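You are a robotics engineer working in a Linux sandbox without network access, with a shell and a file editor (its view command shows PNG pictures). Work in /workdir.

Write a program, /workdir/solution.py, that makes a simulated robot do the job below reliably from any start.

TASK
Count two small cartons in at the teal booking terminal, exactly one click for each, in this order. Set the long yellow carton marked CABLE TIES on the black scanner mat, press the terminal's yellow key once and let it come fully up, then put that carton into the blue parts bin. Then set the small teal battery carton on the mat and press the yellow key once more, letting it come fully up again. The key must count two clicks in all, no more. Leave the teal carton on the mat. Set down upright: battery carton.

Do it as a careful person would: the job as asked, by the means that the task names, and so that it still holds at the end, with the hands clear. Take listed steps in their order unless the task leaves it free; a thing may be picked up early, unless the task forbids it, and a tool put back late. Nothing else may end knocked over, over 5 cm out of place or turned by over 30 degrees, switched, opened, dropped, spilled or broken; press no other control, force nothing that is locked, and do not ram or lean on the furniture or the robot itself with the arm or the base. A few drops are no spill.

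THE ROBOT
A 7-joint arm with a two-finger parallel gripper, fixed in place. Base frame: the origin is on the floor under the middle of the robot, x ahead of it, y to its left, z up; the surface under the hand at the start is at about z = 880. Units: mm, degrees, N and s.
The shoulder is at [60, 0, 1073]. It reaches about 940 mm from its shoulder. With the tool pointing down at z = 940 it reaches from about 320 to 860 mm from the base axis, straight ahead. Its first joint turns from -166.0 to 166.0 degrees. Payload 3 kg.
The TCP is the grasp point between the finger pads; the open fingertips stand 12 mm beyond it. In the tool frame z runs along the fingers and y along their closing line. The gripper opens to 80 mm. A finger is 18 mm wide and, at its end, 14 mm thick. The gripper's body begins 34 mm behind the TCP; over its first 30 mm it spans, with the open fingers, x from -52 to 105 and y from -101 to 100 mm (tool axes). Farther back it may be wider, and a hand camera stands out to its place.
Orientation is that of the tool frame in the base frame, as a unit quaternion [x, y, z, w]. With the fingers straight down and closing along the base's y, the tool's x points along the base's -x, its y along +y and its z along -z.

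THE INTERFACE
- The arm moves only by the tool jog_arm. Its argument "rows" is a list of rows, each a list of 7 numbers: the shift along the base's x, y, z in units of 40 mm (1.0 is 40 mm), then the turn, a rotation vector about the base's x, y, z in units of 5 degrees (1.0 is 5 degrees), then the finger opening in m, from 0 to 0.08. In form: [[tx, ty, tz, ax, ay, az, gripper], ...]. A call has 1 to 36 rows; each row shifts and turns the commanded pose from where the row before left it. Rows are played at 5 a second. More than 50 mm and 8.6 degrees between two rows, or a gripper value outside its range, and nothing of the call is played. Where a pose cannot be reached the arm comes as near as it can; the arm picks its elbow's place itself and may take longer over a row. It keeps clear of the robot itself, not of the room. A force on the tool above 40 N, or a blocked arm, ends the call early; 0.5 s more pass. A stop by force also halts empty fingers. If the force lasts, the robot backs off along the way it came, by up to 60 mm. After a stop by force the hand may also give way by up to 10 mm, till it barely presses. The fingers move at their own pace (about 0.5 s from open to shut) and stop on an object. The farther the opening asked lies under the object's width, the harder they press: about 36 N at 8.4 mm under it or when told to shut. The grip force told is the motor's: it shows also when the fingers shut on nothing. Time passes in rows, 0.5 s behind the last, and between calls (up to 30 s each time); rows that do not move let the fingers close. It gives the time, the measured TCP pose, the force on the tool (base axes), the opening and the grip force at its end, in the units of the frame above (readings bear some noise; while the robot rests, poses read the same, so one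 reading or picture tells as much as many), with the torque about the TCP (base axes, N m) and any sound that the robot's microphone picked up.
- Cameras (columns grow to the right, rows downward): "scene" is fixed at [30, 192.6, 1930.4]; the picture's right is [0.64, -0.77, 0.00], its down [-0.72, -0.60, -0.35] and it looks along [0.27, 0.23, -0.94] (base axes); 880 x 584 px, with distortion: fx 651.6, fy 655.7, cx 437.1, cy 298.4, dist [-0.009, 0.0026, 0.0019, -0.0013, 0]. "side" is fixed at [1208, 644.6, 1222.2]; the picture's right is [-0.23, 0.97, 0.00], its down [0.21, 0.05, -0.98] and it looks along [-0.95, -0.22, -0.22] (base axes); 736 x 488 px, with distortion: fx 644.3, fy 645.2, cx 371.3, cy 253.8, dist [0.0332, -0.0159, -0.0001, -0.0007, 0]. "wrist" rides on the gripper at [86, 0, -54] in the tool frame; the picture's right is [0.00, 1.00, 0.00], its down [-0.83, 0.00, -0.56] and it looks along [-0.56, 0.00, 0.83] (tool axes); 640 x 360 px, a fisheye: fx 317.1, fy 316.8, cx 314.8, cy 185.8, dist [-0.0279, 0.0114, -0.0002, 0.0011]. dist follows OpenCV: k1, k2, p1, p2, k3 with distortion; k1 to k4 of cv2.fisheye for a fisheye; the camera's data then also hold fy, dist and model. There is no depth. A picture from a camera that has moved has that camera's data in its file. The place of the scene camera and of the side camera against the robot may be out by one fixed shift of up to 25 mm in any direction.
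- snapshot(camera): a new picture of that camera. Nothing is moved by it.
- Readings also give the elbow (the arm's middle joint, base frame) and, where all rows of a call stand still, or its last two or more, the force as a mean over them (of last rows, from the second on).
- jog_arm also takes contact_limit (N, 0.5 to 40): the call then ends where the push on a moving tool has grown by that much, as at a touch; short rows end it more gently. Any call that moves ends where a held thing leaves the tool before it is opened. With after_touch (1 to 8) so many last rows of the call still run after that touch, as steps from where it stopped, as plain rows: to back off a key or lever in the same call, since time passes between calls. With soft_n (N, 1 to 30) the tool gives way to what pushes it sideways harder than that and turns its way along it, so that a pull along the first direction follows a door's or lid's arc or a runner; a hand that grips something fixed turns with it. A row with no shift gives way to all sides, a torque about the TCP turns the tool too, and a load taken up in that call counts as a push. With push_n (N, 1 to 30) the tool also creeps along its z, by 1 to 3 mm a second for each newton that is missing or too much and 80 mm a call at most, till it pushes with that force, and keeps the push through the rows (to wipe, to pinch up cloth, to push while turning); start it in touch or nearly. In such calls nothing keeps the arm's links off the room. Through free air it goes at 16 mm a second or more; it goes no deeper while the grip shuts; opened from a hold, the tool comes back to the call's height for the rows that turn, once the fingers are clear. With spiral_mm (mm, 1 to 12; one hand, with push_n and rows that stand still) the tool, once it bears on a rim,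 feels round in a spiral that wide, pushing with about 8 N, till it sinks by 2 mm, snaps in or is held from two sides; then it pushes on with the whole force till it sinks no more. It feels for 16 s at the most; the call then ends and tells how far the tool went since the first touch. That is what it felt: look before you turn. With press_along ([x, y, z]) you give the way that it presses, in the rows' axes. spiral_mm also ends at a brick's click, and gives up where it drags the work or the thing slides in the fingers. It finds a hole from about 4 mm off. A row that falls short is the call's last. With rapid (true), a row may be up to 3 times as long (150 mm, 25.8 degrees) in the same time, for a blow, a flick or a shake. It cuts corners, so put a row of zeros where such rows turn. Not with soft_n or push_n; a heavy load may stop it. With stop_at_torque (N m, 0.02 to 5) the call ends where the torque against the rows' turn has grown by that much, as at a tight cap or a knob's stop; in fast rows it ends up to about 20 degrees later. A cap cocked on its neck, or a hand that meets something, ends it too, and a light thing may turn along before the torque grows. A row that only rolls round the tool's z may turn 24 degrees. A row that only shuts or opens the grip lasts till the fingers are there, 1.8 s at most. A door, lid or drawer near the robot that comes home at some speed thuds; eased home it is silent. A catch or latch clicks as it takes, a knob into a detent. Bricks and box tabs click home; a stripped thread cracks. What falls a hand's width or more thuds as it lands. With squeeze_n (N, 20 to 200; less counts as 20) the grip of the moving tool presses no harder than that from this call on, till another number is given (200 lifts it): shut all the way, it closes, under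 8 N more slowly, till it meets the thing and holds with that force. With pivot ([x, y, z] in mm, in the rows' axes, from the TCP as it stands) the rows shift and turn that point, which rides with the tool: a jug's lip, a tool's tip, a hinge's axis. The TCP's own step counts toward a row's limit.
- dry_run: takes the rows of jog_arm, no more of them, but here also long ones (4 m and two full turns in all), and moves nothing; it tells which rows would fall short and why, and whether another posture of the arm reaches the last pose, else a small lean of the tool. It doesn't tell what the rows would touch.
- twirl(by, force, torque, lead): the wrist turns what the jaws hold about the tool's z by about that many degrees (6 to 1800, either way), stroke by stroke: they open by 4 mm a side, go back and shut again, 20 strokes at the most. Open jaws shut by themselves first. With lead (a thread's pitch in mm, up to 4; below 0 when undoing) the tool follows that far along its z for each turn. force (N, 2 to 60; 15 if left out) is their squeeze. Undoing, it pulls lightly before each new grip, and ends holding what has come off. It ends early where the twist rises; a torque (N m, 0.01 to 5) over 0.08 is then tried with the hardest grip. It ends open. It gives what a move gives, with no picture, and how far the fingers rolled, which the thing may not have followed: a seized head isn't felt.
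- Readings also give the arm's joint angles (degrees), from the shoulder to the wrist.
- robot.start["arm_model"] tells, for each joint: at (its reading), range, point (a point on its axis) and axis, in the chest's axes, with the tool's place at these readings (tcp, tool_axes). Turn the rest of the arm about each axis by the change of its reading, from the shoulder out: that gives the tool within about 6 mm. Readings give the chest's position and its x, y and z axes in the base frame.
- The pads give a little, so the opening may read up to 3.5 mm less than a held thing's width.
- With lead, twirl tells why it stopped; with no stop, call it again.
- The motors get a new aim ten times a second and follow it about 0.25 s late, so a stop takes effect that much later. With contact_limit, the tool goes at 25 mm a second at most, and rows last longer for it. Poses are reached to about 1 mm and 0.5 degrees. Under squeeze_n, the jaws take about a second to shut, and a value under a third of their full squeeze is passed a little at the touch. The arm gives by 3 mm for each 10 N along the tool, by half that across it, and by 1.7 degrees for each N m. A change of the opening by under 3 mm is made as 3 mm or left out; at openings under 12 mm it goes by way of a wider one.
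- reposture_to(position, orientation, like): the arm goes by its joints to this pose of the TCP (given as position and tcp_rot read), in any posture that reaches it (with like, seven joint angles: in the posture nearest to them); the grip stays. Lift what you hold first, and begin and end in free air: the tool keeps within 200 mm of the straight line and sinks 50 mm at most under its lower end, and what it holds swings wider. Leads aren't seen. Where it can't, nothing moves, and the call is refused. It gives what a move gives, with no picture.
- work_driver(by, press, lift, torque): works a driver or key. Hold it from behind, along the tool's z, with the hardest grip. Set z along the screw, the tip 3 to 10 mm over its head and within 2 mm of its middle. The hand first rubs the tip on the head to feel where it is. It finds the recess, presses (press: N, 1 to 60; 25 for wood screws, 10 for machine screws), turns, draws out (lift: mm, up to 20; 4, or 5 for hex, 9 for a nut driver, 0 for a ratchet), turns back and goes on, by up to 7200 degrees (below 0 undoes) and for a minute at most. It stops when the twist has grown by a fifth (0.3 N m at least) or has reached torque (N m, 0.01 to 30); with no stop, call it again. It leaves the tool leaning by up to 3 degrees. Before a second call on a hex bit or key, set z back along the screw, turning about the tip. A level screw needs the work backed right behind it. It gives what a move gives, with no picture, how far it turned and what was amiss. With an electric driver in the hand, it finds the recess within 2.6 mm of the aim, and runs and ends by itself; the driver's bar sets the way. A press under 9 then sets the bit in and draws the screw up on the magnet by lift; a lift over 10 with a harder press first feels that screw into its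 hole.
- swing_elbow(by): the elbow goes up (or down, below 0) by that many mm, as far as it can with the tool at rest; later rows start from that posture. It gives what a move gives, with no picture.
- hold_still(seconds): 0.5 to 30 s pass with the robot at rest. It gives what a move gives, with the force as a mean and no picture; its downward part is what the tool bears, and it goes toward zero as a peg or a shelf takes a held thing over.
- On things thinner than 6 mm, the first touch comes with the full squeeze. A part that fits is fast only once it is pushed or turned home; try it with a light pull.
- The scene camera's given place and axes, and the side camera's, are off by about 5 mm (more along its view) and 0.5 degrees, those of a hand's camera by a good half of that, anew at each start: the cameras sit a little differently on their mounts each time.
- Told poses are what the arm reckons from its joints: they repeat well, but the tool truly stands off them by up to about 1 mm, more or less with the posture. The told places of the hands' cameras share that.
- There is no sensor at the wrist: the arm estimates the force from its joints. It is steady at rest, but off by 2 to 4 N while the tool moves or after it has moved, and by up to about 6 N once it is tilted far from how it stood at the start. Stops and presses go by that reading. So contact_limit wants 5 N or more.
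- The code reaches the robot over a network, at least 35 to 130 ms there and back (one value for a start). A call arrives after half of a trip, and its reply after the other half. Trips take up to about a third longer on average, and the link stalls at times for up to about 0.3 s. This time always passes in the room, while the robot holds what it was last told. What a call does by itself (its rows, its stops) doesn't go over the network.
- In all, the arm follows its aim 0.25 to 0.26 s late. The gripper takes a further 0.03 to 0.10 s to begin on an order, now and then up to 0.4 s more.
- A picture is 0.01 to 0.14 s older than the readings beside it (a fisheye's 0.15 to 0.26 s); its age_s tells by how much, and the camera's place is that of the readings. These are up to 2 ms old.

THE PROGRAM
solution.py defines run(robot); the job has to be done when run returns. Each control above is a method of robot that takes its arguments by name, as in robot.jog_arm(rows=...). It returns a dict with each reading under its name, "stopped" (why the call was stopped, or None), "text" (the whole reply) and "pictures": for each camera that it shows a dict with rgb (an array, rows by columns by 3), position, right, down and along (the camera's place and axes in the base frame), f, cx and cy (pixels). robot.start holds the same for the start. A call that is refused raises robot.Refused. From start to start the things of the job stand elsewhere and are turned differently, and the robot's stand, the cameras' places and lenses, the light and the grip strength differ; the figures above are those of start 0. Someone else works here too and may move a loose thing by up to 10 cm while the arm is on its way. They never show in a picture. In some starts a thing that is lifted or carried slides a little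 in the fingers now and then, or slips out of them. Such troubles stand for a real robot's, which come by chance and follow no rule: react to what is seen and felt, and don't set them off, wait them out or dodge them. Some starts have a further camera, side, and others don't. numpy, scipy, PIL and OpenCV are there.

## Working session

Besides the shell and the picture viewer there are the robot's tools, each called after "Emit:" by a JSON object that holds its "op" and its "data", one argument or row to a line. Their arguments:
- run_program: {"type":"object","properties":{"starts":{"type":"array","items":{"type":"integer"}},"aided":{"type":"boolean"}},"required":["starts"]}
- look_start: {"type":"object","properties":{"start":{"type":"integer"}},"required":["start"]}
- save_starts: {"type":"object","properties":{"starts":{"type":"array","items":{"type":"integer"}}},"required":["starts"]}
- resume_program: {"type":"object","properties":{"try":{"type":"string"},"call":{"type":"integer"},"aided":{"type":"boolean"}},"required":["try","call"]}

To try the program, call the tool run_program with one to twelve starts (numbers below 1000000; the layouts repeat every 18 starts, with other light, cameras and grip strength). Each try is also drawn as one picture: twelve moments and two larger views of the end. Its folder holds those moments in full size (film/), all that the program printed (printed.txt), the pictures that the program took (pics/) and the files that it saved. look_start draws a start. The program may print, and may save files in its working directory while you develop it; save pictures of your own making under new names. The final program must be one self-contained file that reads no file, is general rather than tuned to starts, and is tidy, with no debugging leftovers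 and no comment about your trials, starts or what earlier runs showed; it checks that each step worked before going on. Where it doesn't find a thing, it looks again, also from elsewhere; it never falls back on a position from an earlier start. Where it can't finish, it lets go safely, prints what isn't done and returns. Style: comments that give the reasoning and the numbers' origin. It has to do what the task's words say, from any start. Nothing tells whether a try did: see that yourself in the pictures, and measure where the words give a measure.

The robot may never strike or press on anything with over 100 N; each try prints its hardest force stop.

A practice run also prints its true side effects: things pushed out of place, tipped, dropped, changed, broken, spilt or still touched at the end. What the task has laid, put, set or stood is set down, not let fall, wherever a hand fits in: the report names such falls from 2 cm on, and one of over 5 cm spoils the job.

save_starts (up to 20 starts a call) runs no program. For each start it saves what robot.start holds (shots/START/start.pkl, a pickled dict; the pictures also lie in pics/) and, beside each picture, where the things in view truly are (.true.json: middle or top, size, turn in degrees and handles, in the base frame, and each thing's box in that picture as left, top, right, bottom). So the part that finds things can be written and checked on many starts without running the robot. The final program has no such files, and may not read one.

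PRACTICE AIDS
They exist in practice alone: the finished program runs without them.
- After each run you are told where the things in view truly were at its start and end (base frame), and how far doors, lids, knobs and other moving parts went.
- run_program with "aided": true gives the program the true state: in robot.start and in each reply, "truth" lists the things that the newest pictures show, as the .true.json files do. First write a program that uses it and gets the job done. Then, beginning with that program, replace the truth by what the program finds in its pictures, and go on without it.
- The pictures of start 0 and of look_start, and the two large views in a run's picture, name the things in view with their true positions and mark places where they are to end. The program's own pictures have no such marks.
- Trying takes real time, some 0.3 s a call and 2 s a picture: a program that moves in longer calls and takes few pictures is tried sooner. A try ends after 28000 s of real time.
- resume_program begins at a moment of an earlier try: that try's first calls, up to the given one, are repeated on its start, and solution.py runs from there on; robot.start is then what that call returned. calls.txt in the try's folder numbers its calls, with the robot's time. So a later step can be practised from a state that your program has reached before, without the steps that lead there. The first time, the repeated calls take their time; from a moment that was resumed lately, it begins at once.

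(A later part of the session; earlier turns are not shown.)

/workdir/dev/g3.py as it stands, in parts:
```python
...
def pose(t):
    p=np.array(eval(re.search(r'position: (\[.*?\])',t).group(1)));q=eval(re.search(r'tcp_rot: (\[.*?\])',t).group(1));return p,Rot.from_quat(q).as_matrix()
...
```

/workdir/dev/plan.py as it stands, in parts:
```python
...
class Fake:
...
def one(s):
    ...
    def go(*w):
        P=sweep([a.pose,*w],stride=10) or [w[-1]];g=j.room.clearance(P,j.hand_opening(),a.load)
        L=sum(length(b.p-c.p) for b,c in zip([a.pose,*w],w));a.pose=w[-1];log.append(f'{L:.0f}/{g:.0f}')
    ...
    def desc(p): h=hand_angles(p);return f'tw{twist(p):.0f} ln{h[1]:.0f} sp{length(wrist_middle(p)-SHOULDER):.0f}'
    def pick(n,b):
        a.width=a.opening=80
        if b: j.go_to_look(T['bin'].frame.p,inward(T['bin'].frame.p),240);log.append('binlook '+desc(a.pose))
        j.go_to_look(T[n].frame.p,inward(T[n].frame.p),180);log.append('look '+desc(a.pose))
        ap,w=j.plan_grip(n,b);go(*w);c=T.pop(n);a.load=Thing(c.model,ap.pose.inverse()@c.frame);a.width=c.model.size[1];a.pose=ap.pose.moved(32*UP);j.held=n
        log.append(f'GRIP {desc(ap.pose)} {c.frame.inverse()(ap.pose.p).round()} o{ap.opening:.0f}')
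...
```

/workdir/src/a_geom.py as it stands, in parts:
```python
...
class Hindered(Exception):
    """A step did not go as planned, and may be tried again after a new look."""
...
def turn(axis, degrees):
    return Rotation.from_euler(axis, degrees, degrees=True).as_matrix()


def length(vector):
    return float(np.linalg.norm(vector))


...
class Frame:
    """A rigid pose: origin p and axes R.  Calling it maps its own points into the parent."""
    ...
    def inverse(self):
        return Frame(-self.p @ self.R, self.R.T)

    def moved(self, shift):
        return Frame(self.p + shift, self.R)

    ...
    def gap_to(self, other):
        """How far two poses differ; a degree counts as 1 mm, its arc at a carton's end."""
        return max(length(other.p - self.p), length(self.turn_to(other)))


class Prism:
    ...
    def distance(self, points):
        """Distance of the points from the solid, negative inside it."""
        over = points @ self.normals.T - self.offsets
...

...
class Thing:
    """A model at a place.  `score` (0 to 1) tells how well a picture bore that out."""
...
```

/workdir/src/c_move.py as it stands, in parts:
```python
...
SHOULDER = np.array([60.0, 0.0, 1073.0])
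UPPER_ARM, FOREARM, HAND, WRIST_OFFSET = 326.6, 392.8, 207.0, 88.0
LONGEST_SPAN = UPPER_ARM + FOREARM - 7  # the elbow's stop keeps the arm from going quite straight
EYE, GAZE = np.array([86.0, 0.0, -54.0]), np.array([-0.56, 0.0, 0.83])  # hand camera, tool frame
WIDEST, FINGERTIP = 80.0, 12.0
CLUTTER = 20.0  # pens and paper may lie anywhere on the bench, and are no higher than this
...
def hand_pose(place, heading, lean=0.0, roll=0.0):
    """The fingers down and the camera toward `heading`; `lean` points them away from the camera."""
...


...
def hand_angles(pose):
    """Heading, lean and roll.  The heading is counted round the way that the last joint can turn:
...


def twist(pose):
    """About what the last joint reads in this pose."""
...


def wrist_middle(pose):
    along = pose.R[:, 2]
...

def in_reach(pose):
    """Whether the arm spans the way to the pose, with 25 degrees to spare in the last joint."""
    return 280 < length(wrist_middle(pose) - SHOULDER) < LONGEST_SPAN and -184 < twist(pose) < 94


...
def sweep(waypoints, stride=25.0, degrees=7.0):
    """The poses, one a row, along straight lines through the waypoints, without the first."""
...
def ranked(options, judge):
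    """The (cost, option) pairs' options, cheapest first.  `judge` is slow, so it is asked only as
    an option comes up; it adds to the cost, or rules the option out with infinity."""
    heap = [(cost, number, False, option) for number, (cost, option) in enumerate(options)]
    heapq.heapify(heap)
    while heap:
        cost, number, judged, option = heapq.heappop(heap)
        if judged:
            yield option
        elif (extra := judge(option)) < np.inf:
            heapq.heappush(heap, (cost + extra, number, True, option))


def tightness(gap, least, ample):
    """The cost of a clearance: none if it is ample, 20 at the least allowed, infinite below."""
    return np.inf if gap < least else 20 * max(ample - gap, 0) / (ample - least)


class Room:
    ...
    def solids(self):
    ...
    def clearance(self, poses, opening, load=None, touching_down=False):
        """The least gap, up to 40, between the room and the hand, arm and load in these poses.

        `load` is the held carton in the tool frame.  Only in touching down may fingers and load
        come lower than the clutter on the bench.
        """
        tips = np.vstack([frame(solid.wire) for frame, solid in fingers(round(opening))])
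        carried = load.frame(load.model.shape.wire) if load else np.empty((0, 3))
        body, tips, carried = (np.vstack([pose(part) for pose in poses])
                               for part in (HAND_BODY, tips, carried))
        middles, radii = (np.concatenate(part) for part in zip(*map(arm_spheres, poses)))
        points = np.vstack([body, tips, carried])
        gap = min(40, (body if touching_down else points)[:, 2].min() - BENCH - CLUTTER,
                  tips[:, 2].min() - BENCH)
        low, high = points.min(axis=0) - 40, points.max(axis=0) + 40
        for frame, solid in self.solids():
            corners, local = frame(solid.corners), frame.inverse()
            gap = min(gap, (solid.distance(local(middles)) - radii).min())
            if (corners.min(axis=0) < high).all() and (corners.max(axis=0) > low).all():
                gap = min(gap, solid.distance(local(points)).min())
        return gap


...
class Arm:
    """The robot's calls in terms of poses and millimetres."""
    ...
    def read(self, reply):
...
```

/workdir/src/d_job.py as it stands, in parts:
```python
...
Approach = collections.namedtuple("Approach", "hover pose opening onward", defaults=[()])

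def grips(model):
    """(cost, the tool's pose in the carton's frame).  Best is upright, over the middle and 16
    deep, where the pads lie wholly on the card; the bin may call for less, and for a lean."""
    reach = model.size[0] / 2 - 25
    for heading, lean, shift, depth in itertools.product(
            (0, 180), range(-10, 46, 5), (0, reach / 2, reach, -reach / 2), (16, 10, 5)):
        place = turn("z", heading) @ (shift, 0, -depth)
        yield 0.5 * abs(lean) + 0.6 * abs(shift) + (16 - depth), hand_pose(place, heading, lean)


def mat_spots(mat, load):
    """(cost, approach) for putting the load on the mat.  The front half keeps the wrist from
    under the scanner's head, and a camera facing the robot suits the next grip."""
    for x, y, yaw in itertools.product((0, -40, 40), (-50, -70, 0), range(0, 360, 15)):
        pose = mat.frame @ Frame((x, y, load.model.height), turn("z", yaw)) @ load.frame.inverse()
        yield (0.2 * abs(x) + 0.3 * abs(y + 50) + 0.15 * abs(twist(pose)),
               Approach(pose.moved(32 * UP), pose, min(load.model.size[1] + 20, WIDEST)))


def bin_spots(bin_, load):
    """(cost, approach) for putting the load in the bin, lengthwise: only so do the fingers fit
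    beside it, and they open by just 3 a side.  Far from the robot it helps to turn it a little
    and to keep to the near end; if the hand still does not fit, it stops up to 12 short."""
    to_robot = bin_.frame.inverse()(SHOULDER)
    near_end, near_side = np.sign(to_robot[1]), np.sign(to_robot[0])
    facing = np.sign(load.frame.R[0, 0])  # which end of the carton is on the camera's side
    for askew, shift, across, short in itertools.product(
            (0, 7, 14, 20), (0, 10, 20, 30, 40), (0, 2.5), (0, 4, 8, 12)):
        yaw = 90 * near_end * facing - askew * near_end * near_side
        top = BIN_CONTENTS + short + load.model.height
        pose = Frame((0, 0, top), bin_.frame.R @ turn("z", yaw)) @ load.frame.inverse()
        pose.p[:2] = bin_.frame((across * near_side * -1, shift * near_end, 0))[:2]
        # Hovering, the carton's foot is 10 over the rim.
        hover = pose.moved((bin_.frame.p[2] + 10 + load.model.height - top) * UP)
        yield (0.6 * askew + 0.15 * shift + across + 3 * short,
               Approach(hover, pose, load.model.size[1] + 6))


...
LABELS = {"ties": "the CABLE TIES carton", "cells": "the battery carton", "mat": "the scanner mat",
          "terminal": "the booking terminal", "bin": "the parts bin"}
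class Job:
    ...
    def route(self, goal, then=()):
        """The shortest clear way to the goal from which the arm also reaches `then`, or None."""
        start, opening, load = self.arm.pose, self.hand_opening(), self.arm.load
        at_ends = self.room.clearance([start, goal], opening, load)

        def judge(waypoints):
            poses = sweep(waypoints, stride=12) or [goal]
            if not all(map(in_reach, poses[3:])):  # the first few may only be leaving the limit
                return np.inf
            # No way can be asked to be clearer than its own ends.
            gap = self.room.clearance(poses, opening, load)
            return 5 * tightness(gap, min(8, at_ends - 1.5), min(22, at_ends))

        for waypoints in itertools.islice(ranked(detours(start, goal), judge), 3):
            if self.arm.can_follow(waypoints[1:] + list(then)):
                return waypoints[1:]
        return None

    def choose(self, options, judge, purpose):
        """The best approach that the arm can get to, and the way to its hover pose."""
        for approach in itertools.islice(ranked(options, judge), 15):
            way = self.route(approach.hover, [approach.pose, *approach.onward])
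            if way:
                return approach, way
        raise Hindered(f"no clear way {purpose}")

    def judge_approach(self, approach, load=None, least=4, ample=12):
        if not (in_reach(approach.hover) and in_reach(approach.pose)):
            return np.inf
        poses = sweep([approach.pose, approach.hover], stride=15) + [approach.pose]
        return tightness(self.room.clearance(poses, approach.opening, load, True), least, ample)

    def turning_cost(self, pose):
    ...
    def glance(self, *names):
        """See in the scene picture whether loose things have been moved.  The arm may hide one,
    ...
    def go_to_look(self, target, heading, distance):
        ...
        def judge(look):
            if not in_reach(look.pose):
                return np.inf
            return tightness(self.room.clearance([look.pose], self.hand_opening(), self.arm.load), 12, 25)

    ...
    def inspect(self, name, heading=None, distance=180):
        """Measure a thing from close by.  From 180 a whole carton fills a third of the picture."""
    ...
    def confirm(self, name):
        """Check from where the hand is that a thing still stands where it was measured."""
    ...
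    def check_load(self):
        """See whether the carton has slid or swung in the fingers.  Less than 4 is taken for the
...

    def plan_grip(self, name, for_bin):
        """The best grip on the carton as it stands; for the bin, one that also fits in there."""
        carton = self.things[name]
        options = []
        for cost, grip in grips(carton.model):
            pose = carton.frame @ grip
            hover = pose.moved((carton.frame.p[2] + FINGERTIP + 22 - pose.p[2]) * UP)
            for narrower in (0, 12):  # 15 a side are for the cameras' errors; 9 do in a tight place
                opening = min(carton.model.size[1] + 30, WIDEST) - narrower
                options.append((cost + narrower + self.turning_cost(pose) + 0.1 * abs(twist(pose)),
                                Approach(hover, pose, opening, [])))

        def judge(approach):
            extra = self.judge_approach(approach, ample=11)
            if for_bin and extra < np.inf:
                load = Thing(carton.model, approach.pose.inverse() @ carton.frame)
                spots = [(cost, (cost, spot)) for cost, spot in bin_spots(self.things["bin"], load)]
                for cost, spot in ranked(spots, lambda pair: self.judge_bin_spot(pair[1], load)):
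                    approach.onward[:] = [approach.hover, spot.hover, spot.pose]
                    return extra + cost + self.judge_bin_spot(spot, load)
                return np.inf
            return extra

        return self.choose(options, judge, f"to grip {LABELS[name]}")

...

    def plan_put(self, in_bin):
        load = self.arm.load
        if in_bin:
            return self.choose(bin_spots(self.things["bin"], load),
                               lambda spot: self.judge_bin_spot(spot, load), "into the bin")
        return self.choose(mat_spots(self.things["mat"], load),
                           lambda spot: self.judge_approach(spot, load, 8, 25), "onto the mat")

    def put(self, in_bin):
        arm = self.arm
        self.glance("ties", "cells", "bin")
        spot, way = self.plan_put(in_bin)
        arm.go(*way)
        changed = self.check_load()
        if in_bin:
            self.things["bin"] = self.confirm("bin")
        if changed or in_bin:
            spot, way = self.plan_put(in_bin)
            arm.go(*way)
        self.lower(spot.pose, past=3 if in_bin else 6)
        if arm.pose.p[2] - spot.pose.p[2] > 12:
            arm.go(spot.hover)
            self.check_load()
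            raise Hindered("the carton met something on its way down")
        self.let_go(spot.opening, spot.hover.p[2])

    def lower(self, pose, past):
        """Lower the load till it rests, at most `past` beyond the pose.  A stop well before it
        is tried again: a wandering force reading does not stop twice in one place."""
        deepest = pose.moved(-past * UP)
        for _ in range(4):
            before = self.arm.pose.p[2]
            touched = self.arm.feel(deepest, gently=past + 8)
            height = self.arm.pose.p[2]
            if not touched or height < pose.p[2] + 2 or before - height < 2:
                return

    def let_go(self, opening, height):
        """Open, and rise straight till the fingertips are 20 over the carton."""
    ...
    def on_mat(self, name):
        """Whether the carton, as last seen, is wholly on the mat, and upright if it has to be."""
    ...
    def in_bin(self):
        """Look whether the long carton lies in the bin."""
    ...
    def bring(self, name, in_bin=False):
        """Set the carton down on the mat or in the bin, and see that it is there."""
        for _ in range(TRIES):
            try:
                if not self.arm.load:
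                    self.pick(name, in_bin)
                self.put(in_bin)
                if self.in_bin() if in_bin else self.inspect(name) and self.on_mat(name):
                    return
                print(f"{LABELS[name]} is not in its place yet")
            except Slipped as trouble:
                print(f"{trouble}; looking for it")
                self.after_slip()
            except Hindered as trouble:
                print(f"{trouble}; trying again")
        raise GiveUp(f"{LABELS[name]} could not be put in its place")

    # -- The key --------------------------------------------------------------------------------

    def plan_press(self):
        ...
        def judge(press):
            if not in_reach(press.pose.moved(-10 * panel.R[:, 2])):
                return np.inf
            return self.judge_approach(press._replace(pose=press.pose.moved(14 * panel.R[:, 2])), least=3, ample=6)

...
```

```bash
cd /workdir; cat > dev/ed.py <<'E'
def ed(p,*pairs):
    p='/workdir/src/'+p;s=open(p).read()
    for a,b in zip(pairs[::2],pairs[1::2]):
        assert s.count(a)==1,(s.count(a),a)
        s=s.replace(a,b)
    open(p,'w').write(s)
E
cd dev; python3 - <<'E'
from ed import ed
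ed('c_move.py',
'''LONGEST_SPAN = UPPER_ARM + FOREARM - 7  # the elbow's stop keeps the arm from going quite straight
''','''# From shoulder to wrist: the elbow 4 degrees from its stop, and 15 short of the arm being straight.
SHORTEST_SPAN, LONGEST_SPAN = 238.0, UPPER_ARM + FOREARM - 6
''',
'''def in_reach(pose):
    """Whether the arm spans the way to the pose, with 25 degrees to spare in the last joint."""
    return 280 < length(wrist_middle(pose) - SHOULDER) < LONGEST_SPAN and -184 < twist(pose) < 94
''','''def overreach(pose):
    """By how much the pose is out of the arm's span, or nearer than 25 degrees to a stop of the
    last joint; 0 if it is in reach."""
    span, last_joint = length(wrist_middle(pose) - SHOULDER), twist(pose)
    return max(0, span - LONGEST_SPAN, SHORTEST_SPAN - span, last_joint - 94, -184 - last_joint)
''',
'''        gap = min(40, (body if touching_down else points)[:, 2].min() - BENCH - CLUTTER,
                  tips[:, 2].min() - BENCH)
        low, high = points.min(axis=0) - 40, points.max(axis=0) + 40
        for frame, solid in self.solids():
            corners, local = frame(solid.corners), frame.inverse()
            gap = min(gap, (solid.distance(local(middles)) - radii).min())
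            if (corners.min(axis=0) < high).all() and (corners.max(axis=0) > low).all():
                gap = min(gap, solid.distance(local(points)).min())
        return gap
''','''        if touching_down:
            gap = min(40, tips[:, 2].min() - BENCH, body[:, 2].min() - BENCH - MAT_THICKNESS)
        else:
            gap = min(40, points[:, 2].min() - BENCH - CLUTTER)
        low, high = points.min(axis=0), points.max(axis=0)
        for frame, solid in self.solids():
            corners, local = frame(solid.corners), frame.inverse()
            gap = min(gap, (solid.distance(local(middles)) - radii).min())
            if max((corners.min(axis=0) - high).max(), (low - corners.max(axis=0)).max()) < gap:
                gap = min(gap, solid.distance(local(points)).min())
        return gap
''',
'''        `load` is the held carton in the tool frame.  Only in touching down may fingers and load
        come lower than the clutter on the bench.''','''        `load` is the held carton in the tool frame.  Only in touching down, slowly and under a
        contact limit, may anything come lower than the clutter on the bench.''')
ed('d_job.py',
'''def grips(model):
    """(cost, the tool's pose in the carton's frame).  Best is upright, over the middle and 16
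    deep, where the pads lie wholly on the card; the bin may call for less, and for a lean."""
    reach = model.size[0] / 2 - 25
    for heading, lean, shift, depth in itertools.product(
            (0, 180), range(-10, 46, 5), (0, reach / 2, reach, -reach / 2), (16, 10, 5)):
        place = turn("z", heading) @ (shift, 0, -depth)
        yield 0.5 * abs(lean) + 0.6 * abs(shift) + (16 - depth), hand_pose(place, heading, lean)
''','''def grips(model, for_bin):
    """(cost, the tool's pose in the carton's frame).  Best is upright, over the middle and 16
    deep, where the pads lie wholly on the card.  In the bin only the fingers' thin ends fit, so
    for it the grip is shallow; a far bin also calls for a lean and a grip near the end."""
    end = model.size[0] / 2 - 25
    if for_bin:
        choices = range(0, 41, 5), (0, end / 2, end), (5, 3)
    else:
        choices = range(-30, 31, 10), (0, end / 2, -end / 2, end, -end), (16, 10, 5)
    for heading, lean, shift, depth in itertools.product((0, 180), *choices):
        place = turn("z", heading) @ (shift, 0, -depth)
        yield 0.5 * abs(lean) + 0.5 * abs(shift) + 100 / depth, hand_pose(place, heading, lean)
''',
'''itertools.product((0, -40, 40), (-50, -70, 0), range(0, 360, 15)):''','''itertools.product((0, -30, 30, -60, 60), (-50, -65, 0), range(0, 360, 15)):''',
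'''            (0, 7, 14, 20), (0, 10, 20, 30, 40), (0, 2.5), (0, 4, 8, 12)):''','''            (0, 7, 14), (0, 10, 20, 30, 40), (0, 2.5), (0, 4, 8, 12)):''',
'''(across * near_side * -1, shift * near_end, 0)''','''(-across * near_side, shift * near_end, 0)''',
'''            if not all(map(in_reach, poses[3:])):  # the first few may only be leaving the limit
                return np.inf''','''            if max(map(overreach, poses)) > overreach(start) + 1:
                return np.inf''',
'''        if not (in_reach(approach.hover) and in_reach(approach.pose)):
            return np.inf
        poses = sweep([approach.pose, approach.hover], stride=15) + [approach.pose]
        return tightness(self.room.clearance(poses, approach.opening, load, True), least, ample)
''','''        if overreach(approach.hover) or overreach(approach.pose):
            return np.inf
        gap = self.room.clearance([approach.pose], approach.opening, load, touching_down=True)
        if gap >= least:
            poses = sweep([approach.pose, approach.hover], stride=15) or [approach.pose]
            gap = min(gap, self.room.clearance(poses, approach.opening, load, touching_down=True))
        return tightness(gap, least, ample)
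''',
'''            if not in_reach(look.pose):''','''            if overreach(look.pose):''',
'''            if not in_reach(press.pose.moved(-10 * panel.R[:, 2])):''','''            if overreach(press.pose.moved(-10 * panel.R[:, 2])):''',
'''in grips(carton.model):''','''in grips(carton.model, for_bin):''',
'''            for narrower in (0, 12):  #''','''            for narrower in (0, 12)[:2 - for_bin]:  #''',
'''        return self.choose(mat_spots(self.things["mat"], load),
                           lambda spot: self.judge_approach(spot, load, 8, 25), "onto the mat")
''','''
        def judge(spot):  # the scanner's head has to leave room for the rise after letting go
            return self.judge_approach(spot._replace(hover=spot.pose.moved(50 * UP)), load, 8, 22)

        return self.choose(mat_spots(self.things["mat"], load), judge, "onto the mat")
''')
E
OMP_NUM_THREADS=1 timeout 550 python3 plan.py | grep -E "==|FAIL|binlook|PUT" | cut -c1-210
```

```text
== 0
  [0.2s] 252/40 look tw0 ln0 sp386 63/27 GRIP tw34 ln0 sp372 [  0.   0. -16.] o80 295/12 PUT tw-4 ln0 sp553 [  0. -50.  40.] yaw60 gap16.0
  [2.6s] 615/37 binlook tw0 ln12 sp663 265/37 look tw0 ln24 sp431 70/25 GRIP tw-4 ln20 sp486 [ 0.  0. -5.] o80 385/15 PUT tw-50 ln20 sp704 [  0. -10.  -4.] yaw90 gap3.2
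  [0.5s] 429/31 look tw0 ln0 sp355 63/33 GRIP tw39 ln0 sp334 [  0.   0. -16.] o62 235/12 PUT tw-0 ln0 sp509 [-60. -65.  54.] yaw-120 gap30.0
== 1
  [0.2s] 235/40 look tw0 ln0 sp360 63/27 GRIP tw-10 ln0 sp344 [  0.   0. -16.] o80 251/12 PUT tw4 ln0 sp502 [  0. -50.  40.] yaw-120 gap16.0
  [1.2s] 629/26 binlook tw0 ln0 sp672 320/20 look tw0 ln12 sp443 179/18 GRIP tw4 ln0 sp503 [ 0.  0. -5.] o80 418/10 PUT tw-45 ln0 sp681 [ 0.  0. -8.] yaw-90 gap3.2
  [0.5s] 256/34 look tw0 ln0 sp452 63/33 GRIP tw-68 ln0 sp439 [  0.   0. -16.] o62 167/12 PUT tw-2 ln0 sp520 [ 60. -65.  54.] yaw-120 gap30.0
== 2
  [0.2s] 299/40 look tw0 ln0 sp462 63/26 GRIP tw34 ln0 sp454 [  0.   0. -16.] o80 285/12 PUT tw-4 ln0 sp553 [  0. -50.  40.] yaw-120 gap16.0
  [2.6s] 615/37 binlook tw0 ln12 sp663 265/37 look tw0 ln24 sp431 70/25 GRIP tw-4 ln20 sp486 [ 0.  0. -5.] o80 385/15 PUT tw-50 ln20 sp704 [  0. -10.  -4.] yaw-90 gap3.2
  [0.5s] 304/31 look tw0 ln0 sp482 63/33 GRIP tw-8 ln0 sp471 [  0.   0. -16.] o62 278/12 PUT tw-0 ln0 sp509 [-60. -65.  54.] yaw-120 gap30.0
== 3
  [0.2s] 193/40 look tw0 ln0 sp316 63/27 GRIP tw66 ln0 sp296 [  0.   0. -16.] o80 290/12 PUT tw-5 ln0 sp569 [  0. -50.  40.] yaw-120 gap16.0
  [3.3s] 616/37 binlook tw0 ln12 sp680 266/36 look tw-0 ln24 sp447 70/24 GRIP tw-5 ln25 sp488 [ 0.  0. -5.] o80 321/9 PUT tw-51 ln25 sp707 [  0. -20.  -4.] yaw-90 gap2.0
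  [0.5s] 388/31 look tw0 ln0 sp408 63/33 GRIP tw45 ln0 sp392 [  0.   0. -16.] o62 184/12 PUT tw-1 ln0 sp525 [-60. -65.  54.] yaw-120 gap30.0
== 4
  [0.2s] 205/40 look tw0 ln0 sp346 63/27 GRIP tw-34 ln0 sp329 [  0.   0. -16.] o80 254/12 PUT tw6 ln0 sp547 [  0. -50.  40.] yaw60 gap16.0
  [1.3s] 634/29 binlook tw0 ln0 sp706 325/22 look tw-0 ln12 sp487 66/13 GRIP tw6 ln5 sp530 [ 0.  0. -5.] o80 486/17 PUT tw-42 ln5 sp703 [ 0.  0. -8.] yaw90 gap3.0
  [0.5s] 357/33 look tw0 ln0 sp392 63/33 GRIP tw-39 ln0 sp374 [  0.   0. -16.] o62 216/12 PUT tw0 ln0 sp562 [ 60. -65.  54.] yaw60 gap30.0
== 5
  [0.1s] 198/40 look tw0 ln0 sp391 63/27 GRIP tw45 ln0 sp379 [  0.   0. -16.] o80 198/12 PUT tw-3 ln0 sp576 [  0. -50.  40.] yaw75 gap16.0
  [1.4s] 639/33 binlook tw0 ln0 sp711 333/26 look tw0 ln12 sp514 66/15 GRIP tw-3 ln5 sp558 [ 0.  0. -5.] o80 479/16 PUT tw-38 ln5 sp700 [  0. -10.  -8.] yaw90 gap3.0
  [0.5s] 533/32 look tw0 ln0 sp467 63/33 GRIP tw-34 ln0 sp455 [  0.   0. -16.] o62 170/12 PUT tw1 ln0 sp546 [-60. -65.  54.] yaw-105 gap30.0
== 6
  [0.3s] 203/40 look tw0 ln0 sp366 63/27 GRIP tw61 ln0 sp351 [  0.   0. -16.] o80 379/13 PUT tw0 ln0 sp637 [  0. -50.  40.] yaw-120 gap16.0
   FAIL Hindered('no clear way to grip the CABLE TIES carton') 539/40 binlook tw0 ln24 sp656 243/40 look tw0 ln24 sp514
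== 7
  [0.2s] 214/40 look tw0 ln0 sp290 63/27 GRIP tw81 ln0 sp267 [  0.   0. -16.] o80 290/12 PUT tw3 ln0 sp517 [  0. -50.  40.] yaw-120 gap16.0
  [1.5s] 631/26 binlook tw0 ln0 sp688 320/19 look tw-0 ln12 sp457 179/18 GRIP tw3 ln0 sp518 [ 0.  0. -5.] o80 416/10 PUT tw-46 ln0 sp698 [ 0.  0. -8.] yaw-90 gap3.2
  [0.5s] 397/34 look tw0 ln0 sp351 63/33 GRIP tw55 ln0 sp329 [  0.   0. -16.] o62 208/12 PUT tw-3 ln0 sp535 [ 60. -65.  54.] yaw-120 gap30.0
== 8
  [0.2s] 244/40 look tw0 ln0 sp368 63/27 GRIP tw-79 ln0 sp354 [  0.   0. -16.] o80 277/12 PUT tw-0 ln0 sp526 [  0. -50.  40.] yaw-120 gap16.0
  [0.8s] 631/23 binlook tw0 ln0 sp706 290/22 look tw0 ln24 sp404 70/22 GRIP tw-0 ln5 sp509 [ 0.  0. -5.] o80 332/8 PUT tw-48 ln5 sp704 [ 0.  0. -8.] yaw-90 gap3.0
  [0.5s] 349/33 look tw-0 ln0 sp399 63/33 GRIP tw-29 ln0 sp382 [  0.   0. -16.] o62 227/12 PUT tw4 ln0 sp486 [-60. -65.  54.] yaw60 gap30.0
== 9
  [0.2s] 214/40 look tw0 ln0 sp350 63/27 GRIP tw-28 ln0 sp333 [  0.   0. -16.] o80 287/12 PUT tw-5 ln0 sp569 [  0. -50.  40.] yaw60 gap16.0
  [2.9s] 616/37 binlook tw0 ln12 sp680 266/36 look tw-0 ln24 sp447 70/24 GRIP tw-5 ln25 sp488 [ 0.  0. -5.] o80 321/9 PUT tw-51 ln25 sp707 [  0. -20.  -4.] yaw90 gap2.0
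  [0.5s] 265/31 look tw-0 ln0 sp520 63/33 GRIP tw-73 ln0 sp511 [  0.   0. -16.] o62 182/12 PUT tw-1 ln0 sp525 [-60. -65.  54.] yaw-120 gap30.0
== 10
  [0.2s] 266/40 look tw0 ln0 sp393 63/27 GRIP tw-34 ln0 sp381 [  0.   0. -10.] o80 317/12 PUT tw2 ln0 sp570 [  0. -50.  40.] yaw-120 gap22.0
  [1.8s] 576/22 binlook tw0 ln12 sp660 265/40 look tw0 ln24 sp447 70/25 GRIP tw2 ln15 sp518 [ 0.  0. -5.] o80 372/10 PUT tw-46 ln15 sp700 [  0. -20.  -8.] yaw-90 gap2.0
  [0.5s] 511/32 look tw0 ln0 sp307 63/33 GRIP tw46 ln0 sp280 [  0.   0. -16.] o62 318/12 PUT tw-3 ln0 sp588 [ 60. -65.  54.] yaw60 gap30.0
== 11
  [0.2s] 471/40 look tw0 ln0 sp701 64/19 GRIP tw82 ln0 sp698 [-15.   0. -16.] o80 279/12 PUT tw0 ln0 sp557 [  0. -50.  40.] yaw105 gap16.0
  [1.2s] 627/40 binlook tw0 ln0 sp573 279/20 look tw-0 ln12 sp511 179/18 GRIP tw0 ln0 sp573 [ 0.  0. -5.] o80 390/10 PUT tw-9 ln0 sp575 [ 0.  0. -8.] yaw90 gap3.2
  [0.5s] 440/34 look tw0 ln0 sp434 63/33 GRIP tw-60 ln0 sp420 [  0.   0. -16.] o62 252/12 PUT tw-5 ln0 sp546 [ 60. -65.  54.] yaw-75 gap30.0
== 12
  [0.2s] 269/40 look tw0 ln0 sp404 63/27 GRIP tw-46 ln0 sp393 [  0.   0. -10.] o80 303/12 PUT tw-4 ln0 sp553 [  0. -50.  40.] yaw-120 gap22.0
  [2.6s] 615/37 binlook tw0 ln12 sp663 265/37 look tw0 ln24 sp431 70/25 GRIP tw-4 ln20 sp486 [ 0.  0. -5.] o80 385/15 PUT tw-50 ln20 sp704 [  0. -10.  -4.] yaw-90 gap3.2
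  [0.5s] 497/31 look tw0 ln0 sp317 63/33 GRIP tw-53 ln0 sp291 [  0.   0. -16.] o62 222/12 PUT tw-0 ln0 sp509 [-60. -65.  54.] yaw-120 gap30.0
== 13
  [0.2s] 262/40 look tw0 ln0 sp462 63/27 GRIP tw-47 ln0 sp453 [  0.   0. -16.] o80 208/12 PUT tw1 ln0 sp566 [  0. -50.  40.] yaw60 gap16.0
  [2.0s] 575/21 binlook tw0 ln12 sp660 265/40 look tw0 ln24 sp443 70/25 GRIP tw1 ln15 sp514 [ 0.  0. -5.] o80 371/10 PUT tw-47 ln15 sp701 [  0. -20.  -8.] yaw90 gap2.0
  [0.5s] 386/32 look tw-0 ln0 sp388 63/33 GRIP tw10 ln0 sp371 [  0.   0. -16.] o62 226/12 PUT tw-4 ln0 sp586 [ 60. -65.  54.] yaw-120 gap30.0
== 14
  [0.2s] 242/40 look tw0 ln0 sp431 63/27 GRIP tw-21 ln0 sp421 [  0.   0. -16.] o80 236/12 PUT tw-7 ln0 sp593 [  0. -50.  40.] yaw-105 gap16.0
  [1.7s] 572/26 binlook tw0 ln12 sp663 256/22 look tw0 ln12 sp531 66/25 GRIP tw-7 ln15 sp542 [ 0.  0. -5.] o80 335/10 PUT tw-41 ln15 sp706 [  0. -10.  -8.] yaw-90 gap2.1
  [0.5s] 384/32 look tw-0 ln0 sp404 63/33 GRIP tw81 ln0 sp388 [  0.   0. -16.] o62 224/12 PUT tw2 ln0 sp606 [ 60. -65.  54.] yaw-120 gap30.0
== 15
  [0.2s] 217/40 look tw-0 ln0 sp340 63/27 GRIP tw-54 ln0 sp323 [  0.   0. -16.] o80 261/12 PUT tw-2 ln0 sp523 [  0. -50.  40.] yaw-120 gap16.0
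  [1.0s] 631/22 binlook tw0 ln0 sp706 290/21 look tw0 ln24 sp401 70/22 GRIP tw-2 ln5 sp505 [ 0.  0. -5.] o80 321/8 PUT tw-49 ln5 sp699 [  0. -10.  -8.] yaw-90 gap3.0
  [0.3s] 521/33 look tw0 ln0 sp270 63/32 GRIP tw-87 ln-10 sp240 [  0.   0. -16.] o62 330/12 PUT tw54 ln-10 sp580 [ 60. -50.  54.] yaw0 gap28.6
== 16
  [0.2s] 353/40 look tw0 ln0 sp581 63/27 GRIP tw-45 ln0 sp577 [  0.   0. -16.] o80 208/6 PUT tw4 ln0 sp614 [  0. -50.  40.] yaw-120 gap16.0
  [2.7s] 576/23 binlook tw0 ln12 sp694 255/19 look tw0 ln12 sp551 66/24 GRIP tw4 ln30 sp521 [ 0.  0. -5.] o80 335/10 PUT tw-43 ln30 sp709 [  0. -10.  -4.] yaw-90 gap2.1
  [0.5s] 243/31 look tw-0 ln0 sp565 63/33 GRIP tw64 ln0 sp558 [  0.   0. -16.] o62 113/12 PUT tw-1 ln0 sp631 [ 60. -65.  54.] yaw60 gap30.0
== 17
  [0.2s] 353/40 look tw0 ln0 sp562 66/18 GRIP tw69 ln0 sp563 [-15.   0. -10.] o80 262/12 PUT tw0 ln0 sp653 [  0. -50.  40.] yaw-120 gap22.0
  [1.5s] 539/40 binlook tw0 ln24 sp656 243/40 look tw0 ln24 sp514 60/24 GRIP tw0 ln40 sp511 [15.  0. -5.] o80 345/10 PUT tw-39 ln40 sp709 [  4. -15.   0.] yaw-97 gap2.8
  [0.5s] 496/30 look tw-0 ln0 sp480 63/33 GRIP tw11 ln0 sp469 [  0.   0. -16.] o62 162/12 PUT tw4 ln0 sp597 [-60. -65.  54.] yaw-120 gap30.0
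```

```bash
cd /workdir/dev; python3 - <<'E'
from ed import ed
ed('c_move.py',
'''    """The (cost, option) pairs' options, cheapest first.  `judge` is slow, so it is asked only as
    an option comes up; it adds to the cost, or rules the option out with infinity."""''',
'''    """The (cost, option) pairs, cheapest first.  `judge` is slow, so it is asked only as an
    option comes up; it adds to the cost, or rules the option out with infinity."""''',
'''            yield option
''','''            yield cost, option
''',
'''def tightness(''','''def cheapest(options, judge):
    return next(ranked(options, judge), (np.inf, None))


def tightness(''')
s=open('/workdir/src/d_job.py').read()
a=s.index('def grips(');b=s.index('def mat_spots(')
s=s[:a]+'''def grips(model, leans, shifts, depths):
    """(cost, the tool's pose in the carton's frame).  Best is upright, over the middle and deep.
    A shift of 1 is a grip 25 from the end on the camera's side."""
    for lean, shift, depth in itertools.product(leans, np.array(shifts) * (model.size[0] / 2 - 25), depths):
        yield 0.5 * abs(lean) + 0.5 * abs(shift) + 100 / depth, hand_pose((shift, 0, -depth), 0, lean)


def grip_approaches(carton, choices):
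    """(cost, approach) for each (cost, grip, onward poses), from either end of the carton.  The
    fingers open 15 a side for the cameras' errors; in a tight place 9 will do."""
    for (cost, grip, onward), end, play in itertools.product(choices, (0, 180), (15, 9)):
        pose = carton.frame @ Frame(R=turn("z", end)) @ grip
        hover = pose.moved((carton.frame.p[2] + FINGERTIP + 22 - pose.p[2]) * UP)
        yield (cost + 2 * (15 - play) + 0.1 * abs(twist(pose)),
               Approach(hover, pose, min(carton.model.size[1] + 2 * play, WIDEST), [hover, *onward]))


'''+s[b:]
a=s.index('    def plan_grip(');b=s.index('    def pick(')
s=s[:a]+'''    def best_bin_spot(self, load):
        return cheapest(bin_spots(self.things["bin"], load), lambda spot: self.judge_bin_spot(spot, load))

    def judge_bin_spot(self, spot, load):
        return self.judge_approach(spot, load, least=1, ample=5)

    def bin_grips(self, model):
        """The best few (cost, grip, onward poses) with which the carton can go into the bin.  Only
        the fingers' thin ends fit in there, so they are shallow; a far bin also calls for a lean."""
        best_spot = functools.lru_cache(None)(lambda grip: self.best_bin_spot(Thing(model, grip.inverse())))
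        options = grips(model, range(0, 41, 5), (0, 0.5, 1), (5, 3))
        best = list(itertools.islice(ranked(options, lambda grip: best_spot(grip)[0]), 4))
        return [(cost - best[0][0], grip, best_spot(grip)[1][:2]) for cost, grip in best]

    def plan_grip(self, name, for_bin):
        """The best grip on the carton as it stands.  If none of those for the bin can be had, a
        plain one serves to set the carton on the mat more handily.  At 16 deep the pads lie
        wholly on the card."""
        carton = self.things[name]
        plain = grips(carton.model, range(-30, 31, 10), (0, 0.5, -0.5, 1, -1), (16, 10, 5))
        choices = [(200 + cost, grip, ()) for cost, grip in plain]
        if for_bin:
            choices += self.bin_grips(carton.model)
        options = [(cost + self.turning_cost(approach.pose), approach)
                   for cost, approach in grip_approaches(carton, choices)]
        return self.choose(options, self.judge_approach, f"to grip {LABELS[name]}")

'''+s[b:]
a=s.index('    def plan_put(');b=s.index('    def lower(')
s=s[:a]+'''    def plan_put(self, in_bin):
        load = self.arm.load
        if in_bin:
            return self.choose(bin_spots(self.things["bin"], load),
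                               lambda spot: self.judge_bin_spot(spot, load), "into the bin")
        next_grips = self.bin_grips(load.model) if self.held == "ties" else None

        def judge(spot):
            """There has to be room to rise after letting go, and for the carton's next grip."""
            cost = self.judge_approach(spot._replace(hover=spot.pose.moved(50 * UP)), load, 8, 22)
            if next_grips and cost < np.inf:
                carton = Thing(load.model, spot.pose @ load.frame)
                cost += min(cheapest(grip_approaches(carton, next_grips), self.judge_approach)[0], 100)
            return cost

        return self.choose(mat_spots(self.things["mat"], load), judge, "onto the mat")

    def put(self, in_bin):
        arm = self.arm
        self.glance("ties", "cells", "bin")
        spot, way = self.plan_put(in_bin)
        arm.go(*way)
        changed = self.check_load()
        if in_bin:
            self.things["bin"] = self.confirm("bin")
        if changed or in_bin:
            spot, way = self.plan_put(in_bin)
            arm.go(*way)
        self.lower(spot.pose, past=3 if in_bin else 6)
        if arm.pose.p[2] - spot.pose.p[2] > 12:
            arm.go(spot.hover)
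            self.check_load()
            raise Hindered("the carton met something on its way down")
        self.let_go(spot.opening, spot.hover.p[2])

'''+s[b:]
open('/workdir/src/d_job.py','w').write(s)
ed('d_job.py',
'for waypoints in itertools.islice','for _, waypoints in itertools.islice',
'for approach in itertools.islice','for _, approach in itertools.islice',
'least=4, ample=12','least=4, ample=11',
'''        if for_bin:
            self.inspect("bin", distance=240)
''','',
'''                if not self.arm.load:
                    self.pick(name, in_bin)
                self.put(in_bin)
                if self.in_bin() if in_bin else self.inspect(name) and self.on_mat(name):
                    return
''','''                if not self.arm.load:
                    if in_bin:
                        self.inspect("bin", distance=240)
                    self.pick(name, in_bin)
                if in_bin and self.best_bin_spot(self.arm.load)[1]:
                    self.put(in_bin=True)
                    if self.in_bin():
                        return
                else:
                    self.put(in_bin=False)
                    self.inspect(name)
                    if self.on_mat(name) and not in_bin:
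                        return
''')
E
OMP_NUM_THREADS=1 timeout 550 python3 plan.py 0 6 17 16 11| cut -c1-210
cat > /workdir/src/z_dev.py <<'E'


# ---- development tail: logging only ----
import pickle as _pk, time as _tm
_LOG=[];_T={'t':0,'truth':None}
_TN={'ties':'cable tie box','cells':'battery box','bin':'parts bin'}
def _f(fr):
    e=Rotation.from_matrix(fr.R).as_euler('ZYX',degrees=True);return f"{np.round(fr.p,1).tolist()} {np.round(e,1).tolist()}"
def _truth(name):
    for t in _T['truth'] or []:
        if t['name']==_TN.get(name): return f" TRUE {t['centre']} y{t['yaw']} t{t['tilt']}"
    return ''
def _wrap(cls,n,show):
    f=getattr(cls,n)
    def g(self,*a,**k):
        try: r=f(self,*a,**k)
        except Exception as e:
            if n=='jog': print(f"{_T['t']:6.1f} jog !! {e!r} {_T.get('last')}")
            raise
        s=show(self,r,*a,**k)
        if s: print(f"{_T['t']:6.1f} {n} {s}")
        return r
    setattr(cls,n,g)
_rd=Arm.read
def _read(self,reply):
    _rd(self,reply);_T['t']=reply.get('t',0);_T['last']=(reply.get('stopped'),reply['opening'],reply['position'])
Arm.read=_read
def _pic(self,camera):
    o=self.robot.snapshot(camera=camera);_T['truth']=o.get('truth');p=o['pictures'][camera]
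    _LOG.append(dict(t=_T['t'],cam=camera,pic=p,p=self.pose.p,R=self.pose.R,width=self.width,truth=o.get('truth'),fits=[]));return p
Arm.picture=_pic
_rf=refine
def _note(kind,name,fit):
    if fit is None: return f'{name} None'+_truth(name)
    mi=[(k,i) for k,v in MODELS.items() for i,m in enumerate(v) if m is fit.model][0]
    if _LOG:_LOG[-1]['fits'].append((kind,mi,fit.frame.p,fit.frame.R,fit.score))
    return f"#{len(_LOG)-1} {mi} s{fit.score:.2f} {_f(fit.frame)}"+_truth(mi[0])
def refine(view,thing,*a,**k):
    r=_rf(view,thing,*a,**k);import sys;c=sys._getframe(1).f_code.co_name
    if c not in('search','<genexpr>','find'): print(f"{_T['t']:6.1f}   {c}",_note(c,'',r),f'gap {r.frame.gap_to(thing.frame):.1f}')
    return r
_wrap(Job,'find',lambda s,r,v,n,*a,**k:v.camera.get('model','')[:4]+' '+_note('find',n,r))
_wrap(Job,'in_bin',lambda s,r:str(r))
_wrap(Job,'take_over',lambda s,r,n:f'load {_f(s.arm.load.frame)} eye {s.eye_error.round(1)}')
_wrap(Job,'choose',lambda s,r,o,j,p:f'{p}: {r[0].pose.p.round().tolist()} {hand_angles(r[0].pose).round().tolist()} tw{twist(r[0].pose):.0f} sp{length(wrist_middle(r[0].pose)-SHOULDER):.0f}')
_wrap(Arm,'can_follow',lambda s,r,w:'' if r else 'NO '+str([x.p.round().tolist() for x in w]))
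_wrap(Arm,'jog',lambda s,r,p,**k:f"n{len(p)} {k or ''} -> {r['position']} err{s.pose.gap_to(p[-1]):.1f} F{r['wrist_force']} w{r['opening']} g{r['finger_force']} q{np.round(r['joint angles']).astype(int).tolist()} {r.get('heard','')} {(r['stopped'] or '')[:70]}")
_run=run
def run(robot):
    try:_run(robot)
    finally:_pk.dump(_LOG,open('log.pkl','wb'))
E
cat > /workdir/dev/build.sh <<'E'
cd /workdir; if [ "$1" = final ]; then cat src/[a-y]_*.py > solution.py; else cat src/[a-z]_*.py > solution.py; fi; python3 -m py_compile solution.py; rm -rf __pycache__
E
sh /workdir/dev/build.sh; grep -n "every row is in reach\|would fall short" -r /workdir/runs/*/printed.txt | head -3 | cut -c1-300
```

```text
== 0
  [0.0s] 372/40
  [2.4s] 252/40 look tw0 ln0 sp386 63/27 GRIP tw34 ln0 sp372 [  0.   0. -16.] o80 295/12 PUT tw-4 ln0 sp553 [  0. -50.  40.] yaw60 gap16.0
  [0.1s] 258/9 KEY tw-11 ln21 sp515
  [2.9s] 615/37 binlook tw0 ln12 sp663 265/37 look tw0 ln24 sp431 70/25 GRIP tw-4 ln20 sp486 [ 0.  0. -5.] o80 385/15 PUT tw-50 ln20 sp704 [  0. -10.  -4.] yaw90 gap3.2
  [0.5s] 429/31 look tw0 ln0 sp355 63/33 GRIP tw39 ln0 sp334 [  0.   0. -16.] o62 235/12 PUT tw-0 ln0 sp509 [-60. -65.  54.] yaw-120 gap30.0
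  [0.0s] 211/12 KEY tw-11 ln21 sp515
  [0.0s] 367/40
== 6
  [0.0s] 95/40
  [1.8s] 203/40 look tw0 ln0 sp366 63/27 GRIP tw61 ln0 sp351 [  0.   0. -16.] o80 379/10 PUT tw-30 ln0 sp637 [  0. -50.  40.] yaw-90 gap16.0
  [0.2s] 366/18 KEY tw-10 ln21 sp613
  [1.3s] 539/40 binlook tw0 ln24 sp656 243/40 look tw0 ln24 sp514 62/24 GRIP tw-30 ln40 sp526 [15.  0. -5.] o80 338/10 PUT tw-39 ln40 sp709 [  4. -15.   0.] yaw-97 gap2.8
  [0.5s] 393/31 look tw0 ln0 sp487 63/33 GRIP tw-9 ln0 sp477 [  0.   0. -16.] o62 128/12 PUT tw4 ln0 sp597 [-60. -65.  54.] yaw-120 gap30.0
  [0.0s] 211/12 KEY tw-10 ln21 sp613
  [0.0s] 440/40
== 17
  [0.0s] 271/40
  [1.4s] 353/40 look tw0 ln0 sp562 66/18 GRIP tw69 ln0 sp563 [-15.   0. -10.] o80 262/12 PUT tw0 ln0 sp653 [  0. -50.  40.] yaw-120 gap22.0
  [0.1s] 363/12 KEY tw-10 ln21 sp613
  [1.3s] 539/40 binlook tw0 ln24 sp656 243/40 look tw0 ln24 sp514 60/24 GRIP tw0 ln40 sp511 [15.  0. -5.] o80 345/10 PUT tw-39 ln40 sp709 [  4. -15.   0.] yaw-97 gap2.8
  [0.5s] 496/30 look tw-0 ln0 sp480 63/33 GRIP tw11 ln0 sp469 [  0.   0. -16.] o62 162/12 PUT tw4 ln0 sp597 [-60. -65.  54.] yaw-120 gap30.0
  [0.0s] 211/12 KEY tw-10 ln21 sp613
  [0.0s] 440/40
== 16
  [0.0s] 315/40
  [2.7s] 353/40 look tw0 ln0 sp581 63/27 GRIP tw-45 ln0 sp577 [  0.   0. -16.] o80 208/6 PUT tw4 ln0 sp614 [  0. -50.  40.] yaw-120 gap16.0
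  [0.1s] 258/9 KEY tw-6 ln21 sp605
  [2.9s] 576/23 binlook tw0 ln12 sp694 255/19 look tw0 ln12 sp551 66/24 GRIP tw4 ln30 sp521 [ 0.  0. -5.] o80 335/10 PUT tw-43 ln30 sp709 [  0. -10.  -4.] yaw-90 gap2.1
  [0.5s] 243/31 look tw-0 ln0 sp565 63/33 GRIP tw64 ln0 sp558 [  0.   0. -16.] o62 113/12 PUT tw-1 ln0 sp631 [ 60. -65.  54.] yaw60 gap30.0
  [0.1s] 416/10 KEY tw-6 ln21 sp605
  [0.0s] 435/40
== 11
  [0.0s] 250/40
  [1.1s] 471/40 look tw0 ln0 sp701 64/19 GRIP tw82 ln0 sp698 [-15.   0. -16.] o80 279/12 PUT tw0 ln0 sp557 [  0. -50.  40.] yaw105 gap16.0
  [0.1s] 296/15 KEY tw29 ln26 sp697
  [1.7s] 627/40 binlook tw0 ln0 sp573 279/20 look tw-0 ln12 sp511 179/18 GRIP tw0 ln0 sp573 [ 0.  0. -5.] o80 390/10 PUT tw-9 ln0 sp575 [ 0.  0. -8.] yaw90 gap3.2
  [0.5s] 440/34 look tw0 ln0 sp434 63/33 GRIP tw-60 ln0 sp420 [  0.   0. -16.] o62 252/12 PUT tw-5 ln0 sp546 [ 60. -65.  54.] yaw-75 gap30.0
  [0.2s] 424/10 KEY tw29 ln26 sp697
  [0.0s] 517/40
/workdir/runs/002_start0/printed.txt:13:{'stopped': None, 'text': 'would fall short: row 3, 4, 5 (row 3: the arm is stretched; short by 31.0 mm and 0.0 degrees; no clear posture reaches the last pose from here)', 'would fall short': 'row 3, 4, 5 (row 3: the arm is stretched; short by 31.0 mm and 0.0
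/workdir/runs/002_start0/printed.txt:14:{'stopped': None, 'text': 'every row is in reach', 'every row is in reach': '', 'truth': [{'name': 'cable tie box', 'centre': [135.0, 452.0, 900.0], 'size': [110.0, 50.0, 40.0], 'yaw': 47.0, 'tilt': 0, 'foot_top_z': [880.0, 920.0]}, {'name': 'scanner mat', 'to
```

Emit:
{"op": "run_program", "data": {
  "starts": [1],
  "aided": true
}}

```text
start 1: the program ran to its end; ended at 391 s after 353 calls; force stops 0; side effects: none; picture: runs/009_start1/film.png
truly, at the start (base frame, mm): cable tie box middle [89.0, 429.0, 900.0], turned -84.0 degrees; scanner mat top [320.0, 578.0, 884.0], turned 0.0 degrees; booking terminal scan key middle [90.0, 660.0, 938.0], slid to -0.0 (shut 0.0, open 3.0); parts bin middle [600.0, 540.0, 920.0], turned 180.0 degrees; battery box middle [443.0, 358.0, 907.0], turned -69.0 degrees
truly, at the end (base frame, mm): cable tie box middle [606.0, 540.0, 933.0], turned -95.0 degrees; scanner mat top [320.0, 578.0, 884.0], turned 0.0 degrees; booking terminal scan key middle [90.0, 660.0, 938.0], slid to -0.0 (shut 0.0, open 3.0); parts bin middle [602.0, 541.0, 920.0], turned 179.0 degrees; battery box middle [443.0, 358.0, 907.0], turned -69.0 degrees; tagged direct box middle [-100.0, 378.0, 905.0], turned 0.0 degrees; booking terminal mode dial middle [-10.0, 662.0, 947.0], turned to 0.0 degrees (shut 0.0, open 100.0)
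truly, parts that move: booking terminal scan key slides from 0 (shut) to 3 (open) mm: -0 at the start, -0 to -0 on the way, -0 at the end; booking terminal mode dial turns from 0 (shut) to 100 (open) degrees: 0 at the start, 0 to 0 on the way, 0 at the end; booking terminal power switch turns from 0 (shut) to 50 (open) degrees: 50 at the start, 50 to 50 on the way, 50 at the end
 [568.2, 513.5, 960.0] [86.8, 0.0, 0.0] TRUE [602.0, 541.0, 920.0] y179.0 t0
 362.2 choose to look from: [534.0, 479.0, 1105.0] [225.0, 0.0, 0.0] tw0 sp633
 366.8 jog n18  -> [534.3, 479.5, 1104.4] err0.9 F[-0.5, -1.0, 0.3] w56.3 g0.1 q[89, 34, -59, 82, 29, 80, -16]  
 366.8 find fish bin None TRUE [602.0, 541.0, 920.0] y179.0 t0
 366.8 find fish bin None TRUE [602.0, 541.0, 920.0] y179.0 t0
 366.8 find fish bin None TRUE [602.0, 541.0, 920.0] y179.0 t0
 366.8 find radi bin None TRUE [602.0, 541.0, 920.0] y179.0 t0
 366.8 find radi bin None TRUE [602.0, 541.0, 920.0] y179.0 t0
 371.8 jog n18  -> [195.4, 353.8, 1201.1] err2.0 F[-0.8, -0.3, -1.2] w56.3 g0.0 q[114, -44, -32, 134, -24, 82, 23]  
 371.8 find fish #170 ('bin', 0) s0.54 [568.6, 514.2, 960.0] [86.8, 0.0, 0.0] TRUE [602.0, 541.0, 920.0] y179.0 t0
 371.8 choose to look from: [535.0, 480.0, 1105.0] [225.0, 0.0, 0.0] tw0 sp634
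 376.4 jog n18  -> [535.5, 480.9, 1104.5] err1.6 F[0.0, -1.5, 0.2] w56.3 g0.1 q[88, 35, -59, 82, 30, 80, -17]  
 376.4 find fish bin None TRUE [602.0, 541.0, 920.0] y179.0 t0
 376.4 find fish bin None TRUE [602.0, 541.0, 920.0] y179.0 t0
 376.4 find fish bin None TRUE [602.0, 541.0, 920.0] y179.0 t0
 376.4 find radi bin None TRUE [602.0, 541.0, 920.0] y179.0 t0
 376.4 find radi bin None TRUE [602.0, 541.0, 920.0] y179.0 t0
 381.5 jog n18  -> [195.9, 353.9, 1201.5] err1.9 F[0.4, 0.9, -0.1] w56.3 g0.0 q[115, -45, -32, 133, -24, 82, 23]  
 381.5 find fish #175 ('bin', 0) s0.53 [568.4, 513.6, 960.0] [87.1, 0.0, 0.0] TRUE [602.0, 541.0, 920.0] y179.0 t0
 381.5 choose to look from: [534.0, 479.0, 1105.0] [225.0, 0.0, 0.0] tw0 sp633
 386.3 jog n18  -> [533.5, 479.1, 1105.3] err0.9 F[-1.7, -0.9, -0.4] w56.3 g0.1 q[89, 34, -59, 82, 30, 80, -16]  
 386.3 find fish bin None TRUE [602.0, 541.0, 920.0] y179.0 t0
 386.3 find fish bin None TRUE [602.0, 541.0, 920.0] y179.0 t0
 386.3 find fish bin None TRUE [602.0, 541.0, 920.0] y179.0 t0
 386.3 find radi bin None TRUE [602.0, 541.0, 920.0] y179.0 t0
 386.3 find radi bin None TRUE [602.0, 541.0, 920.0] y179.0 t0
 391.2 jog n18  -> [196.9, 353.5, 1199.9] err1.0 F[-0.6, 0.5, -1.2] w56.3 g0.1 q[114, -44, -32, 134, -24, 82, 22]  
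 391.2 find fish #180 ('bin', 0) s0.54 [568.6, 513.2, 960.0] [87.2, 0.0, 0.0] TRUE [602.0, 541.0, 920.0] y179.0 t0
the parts bin cannot be made out; trying again
Stopped: the CABLE TIES carton could not be put in its place.  Not done: put it into the bin; set the battery carton on the mat; count it in; take the hand clear
```

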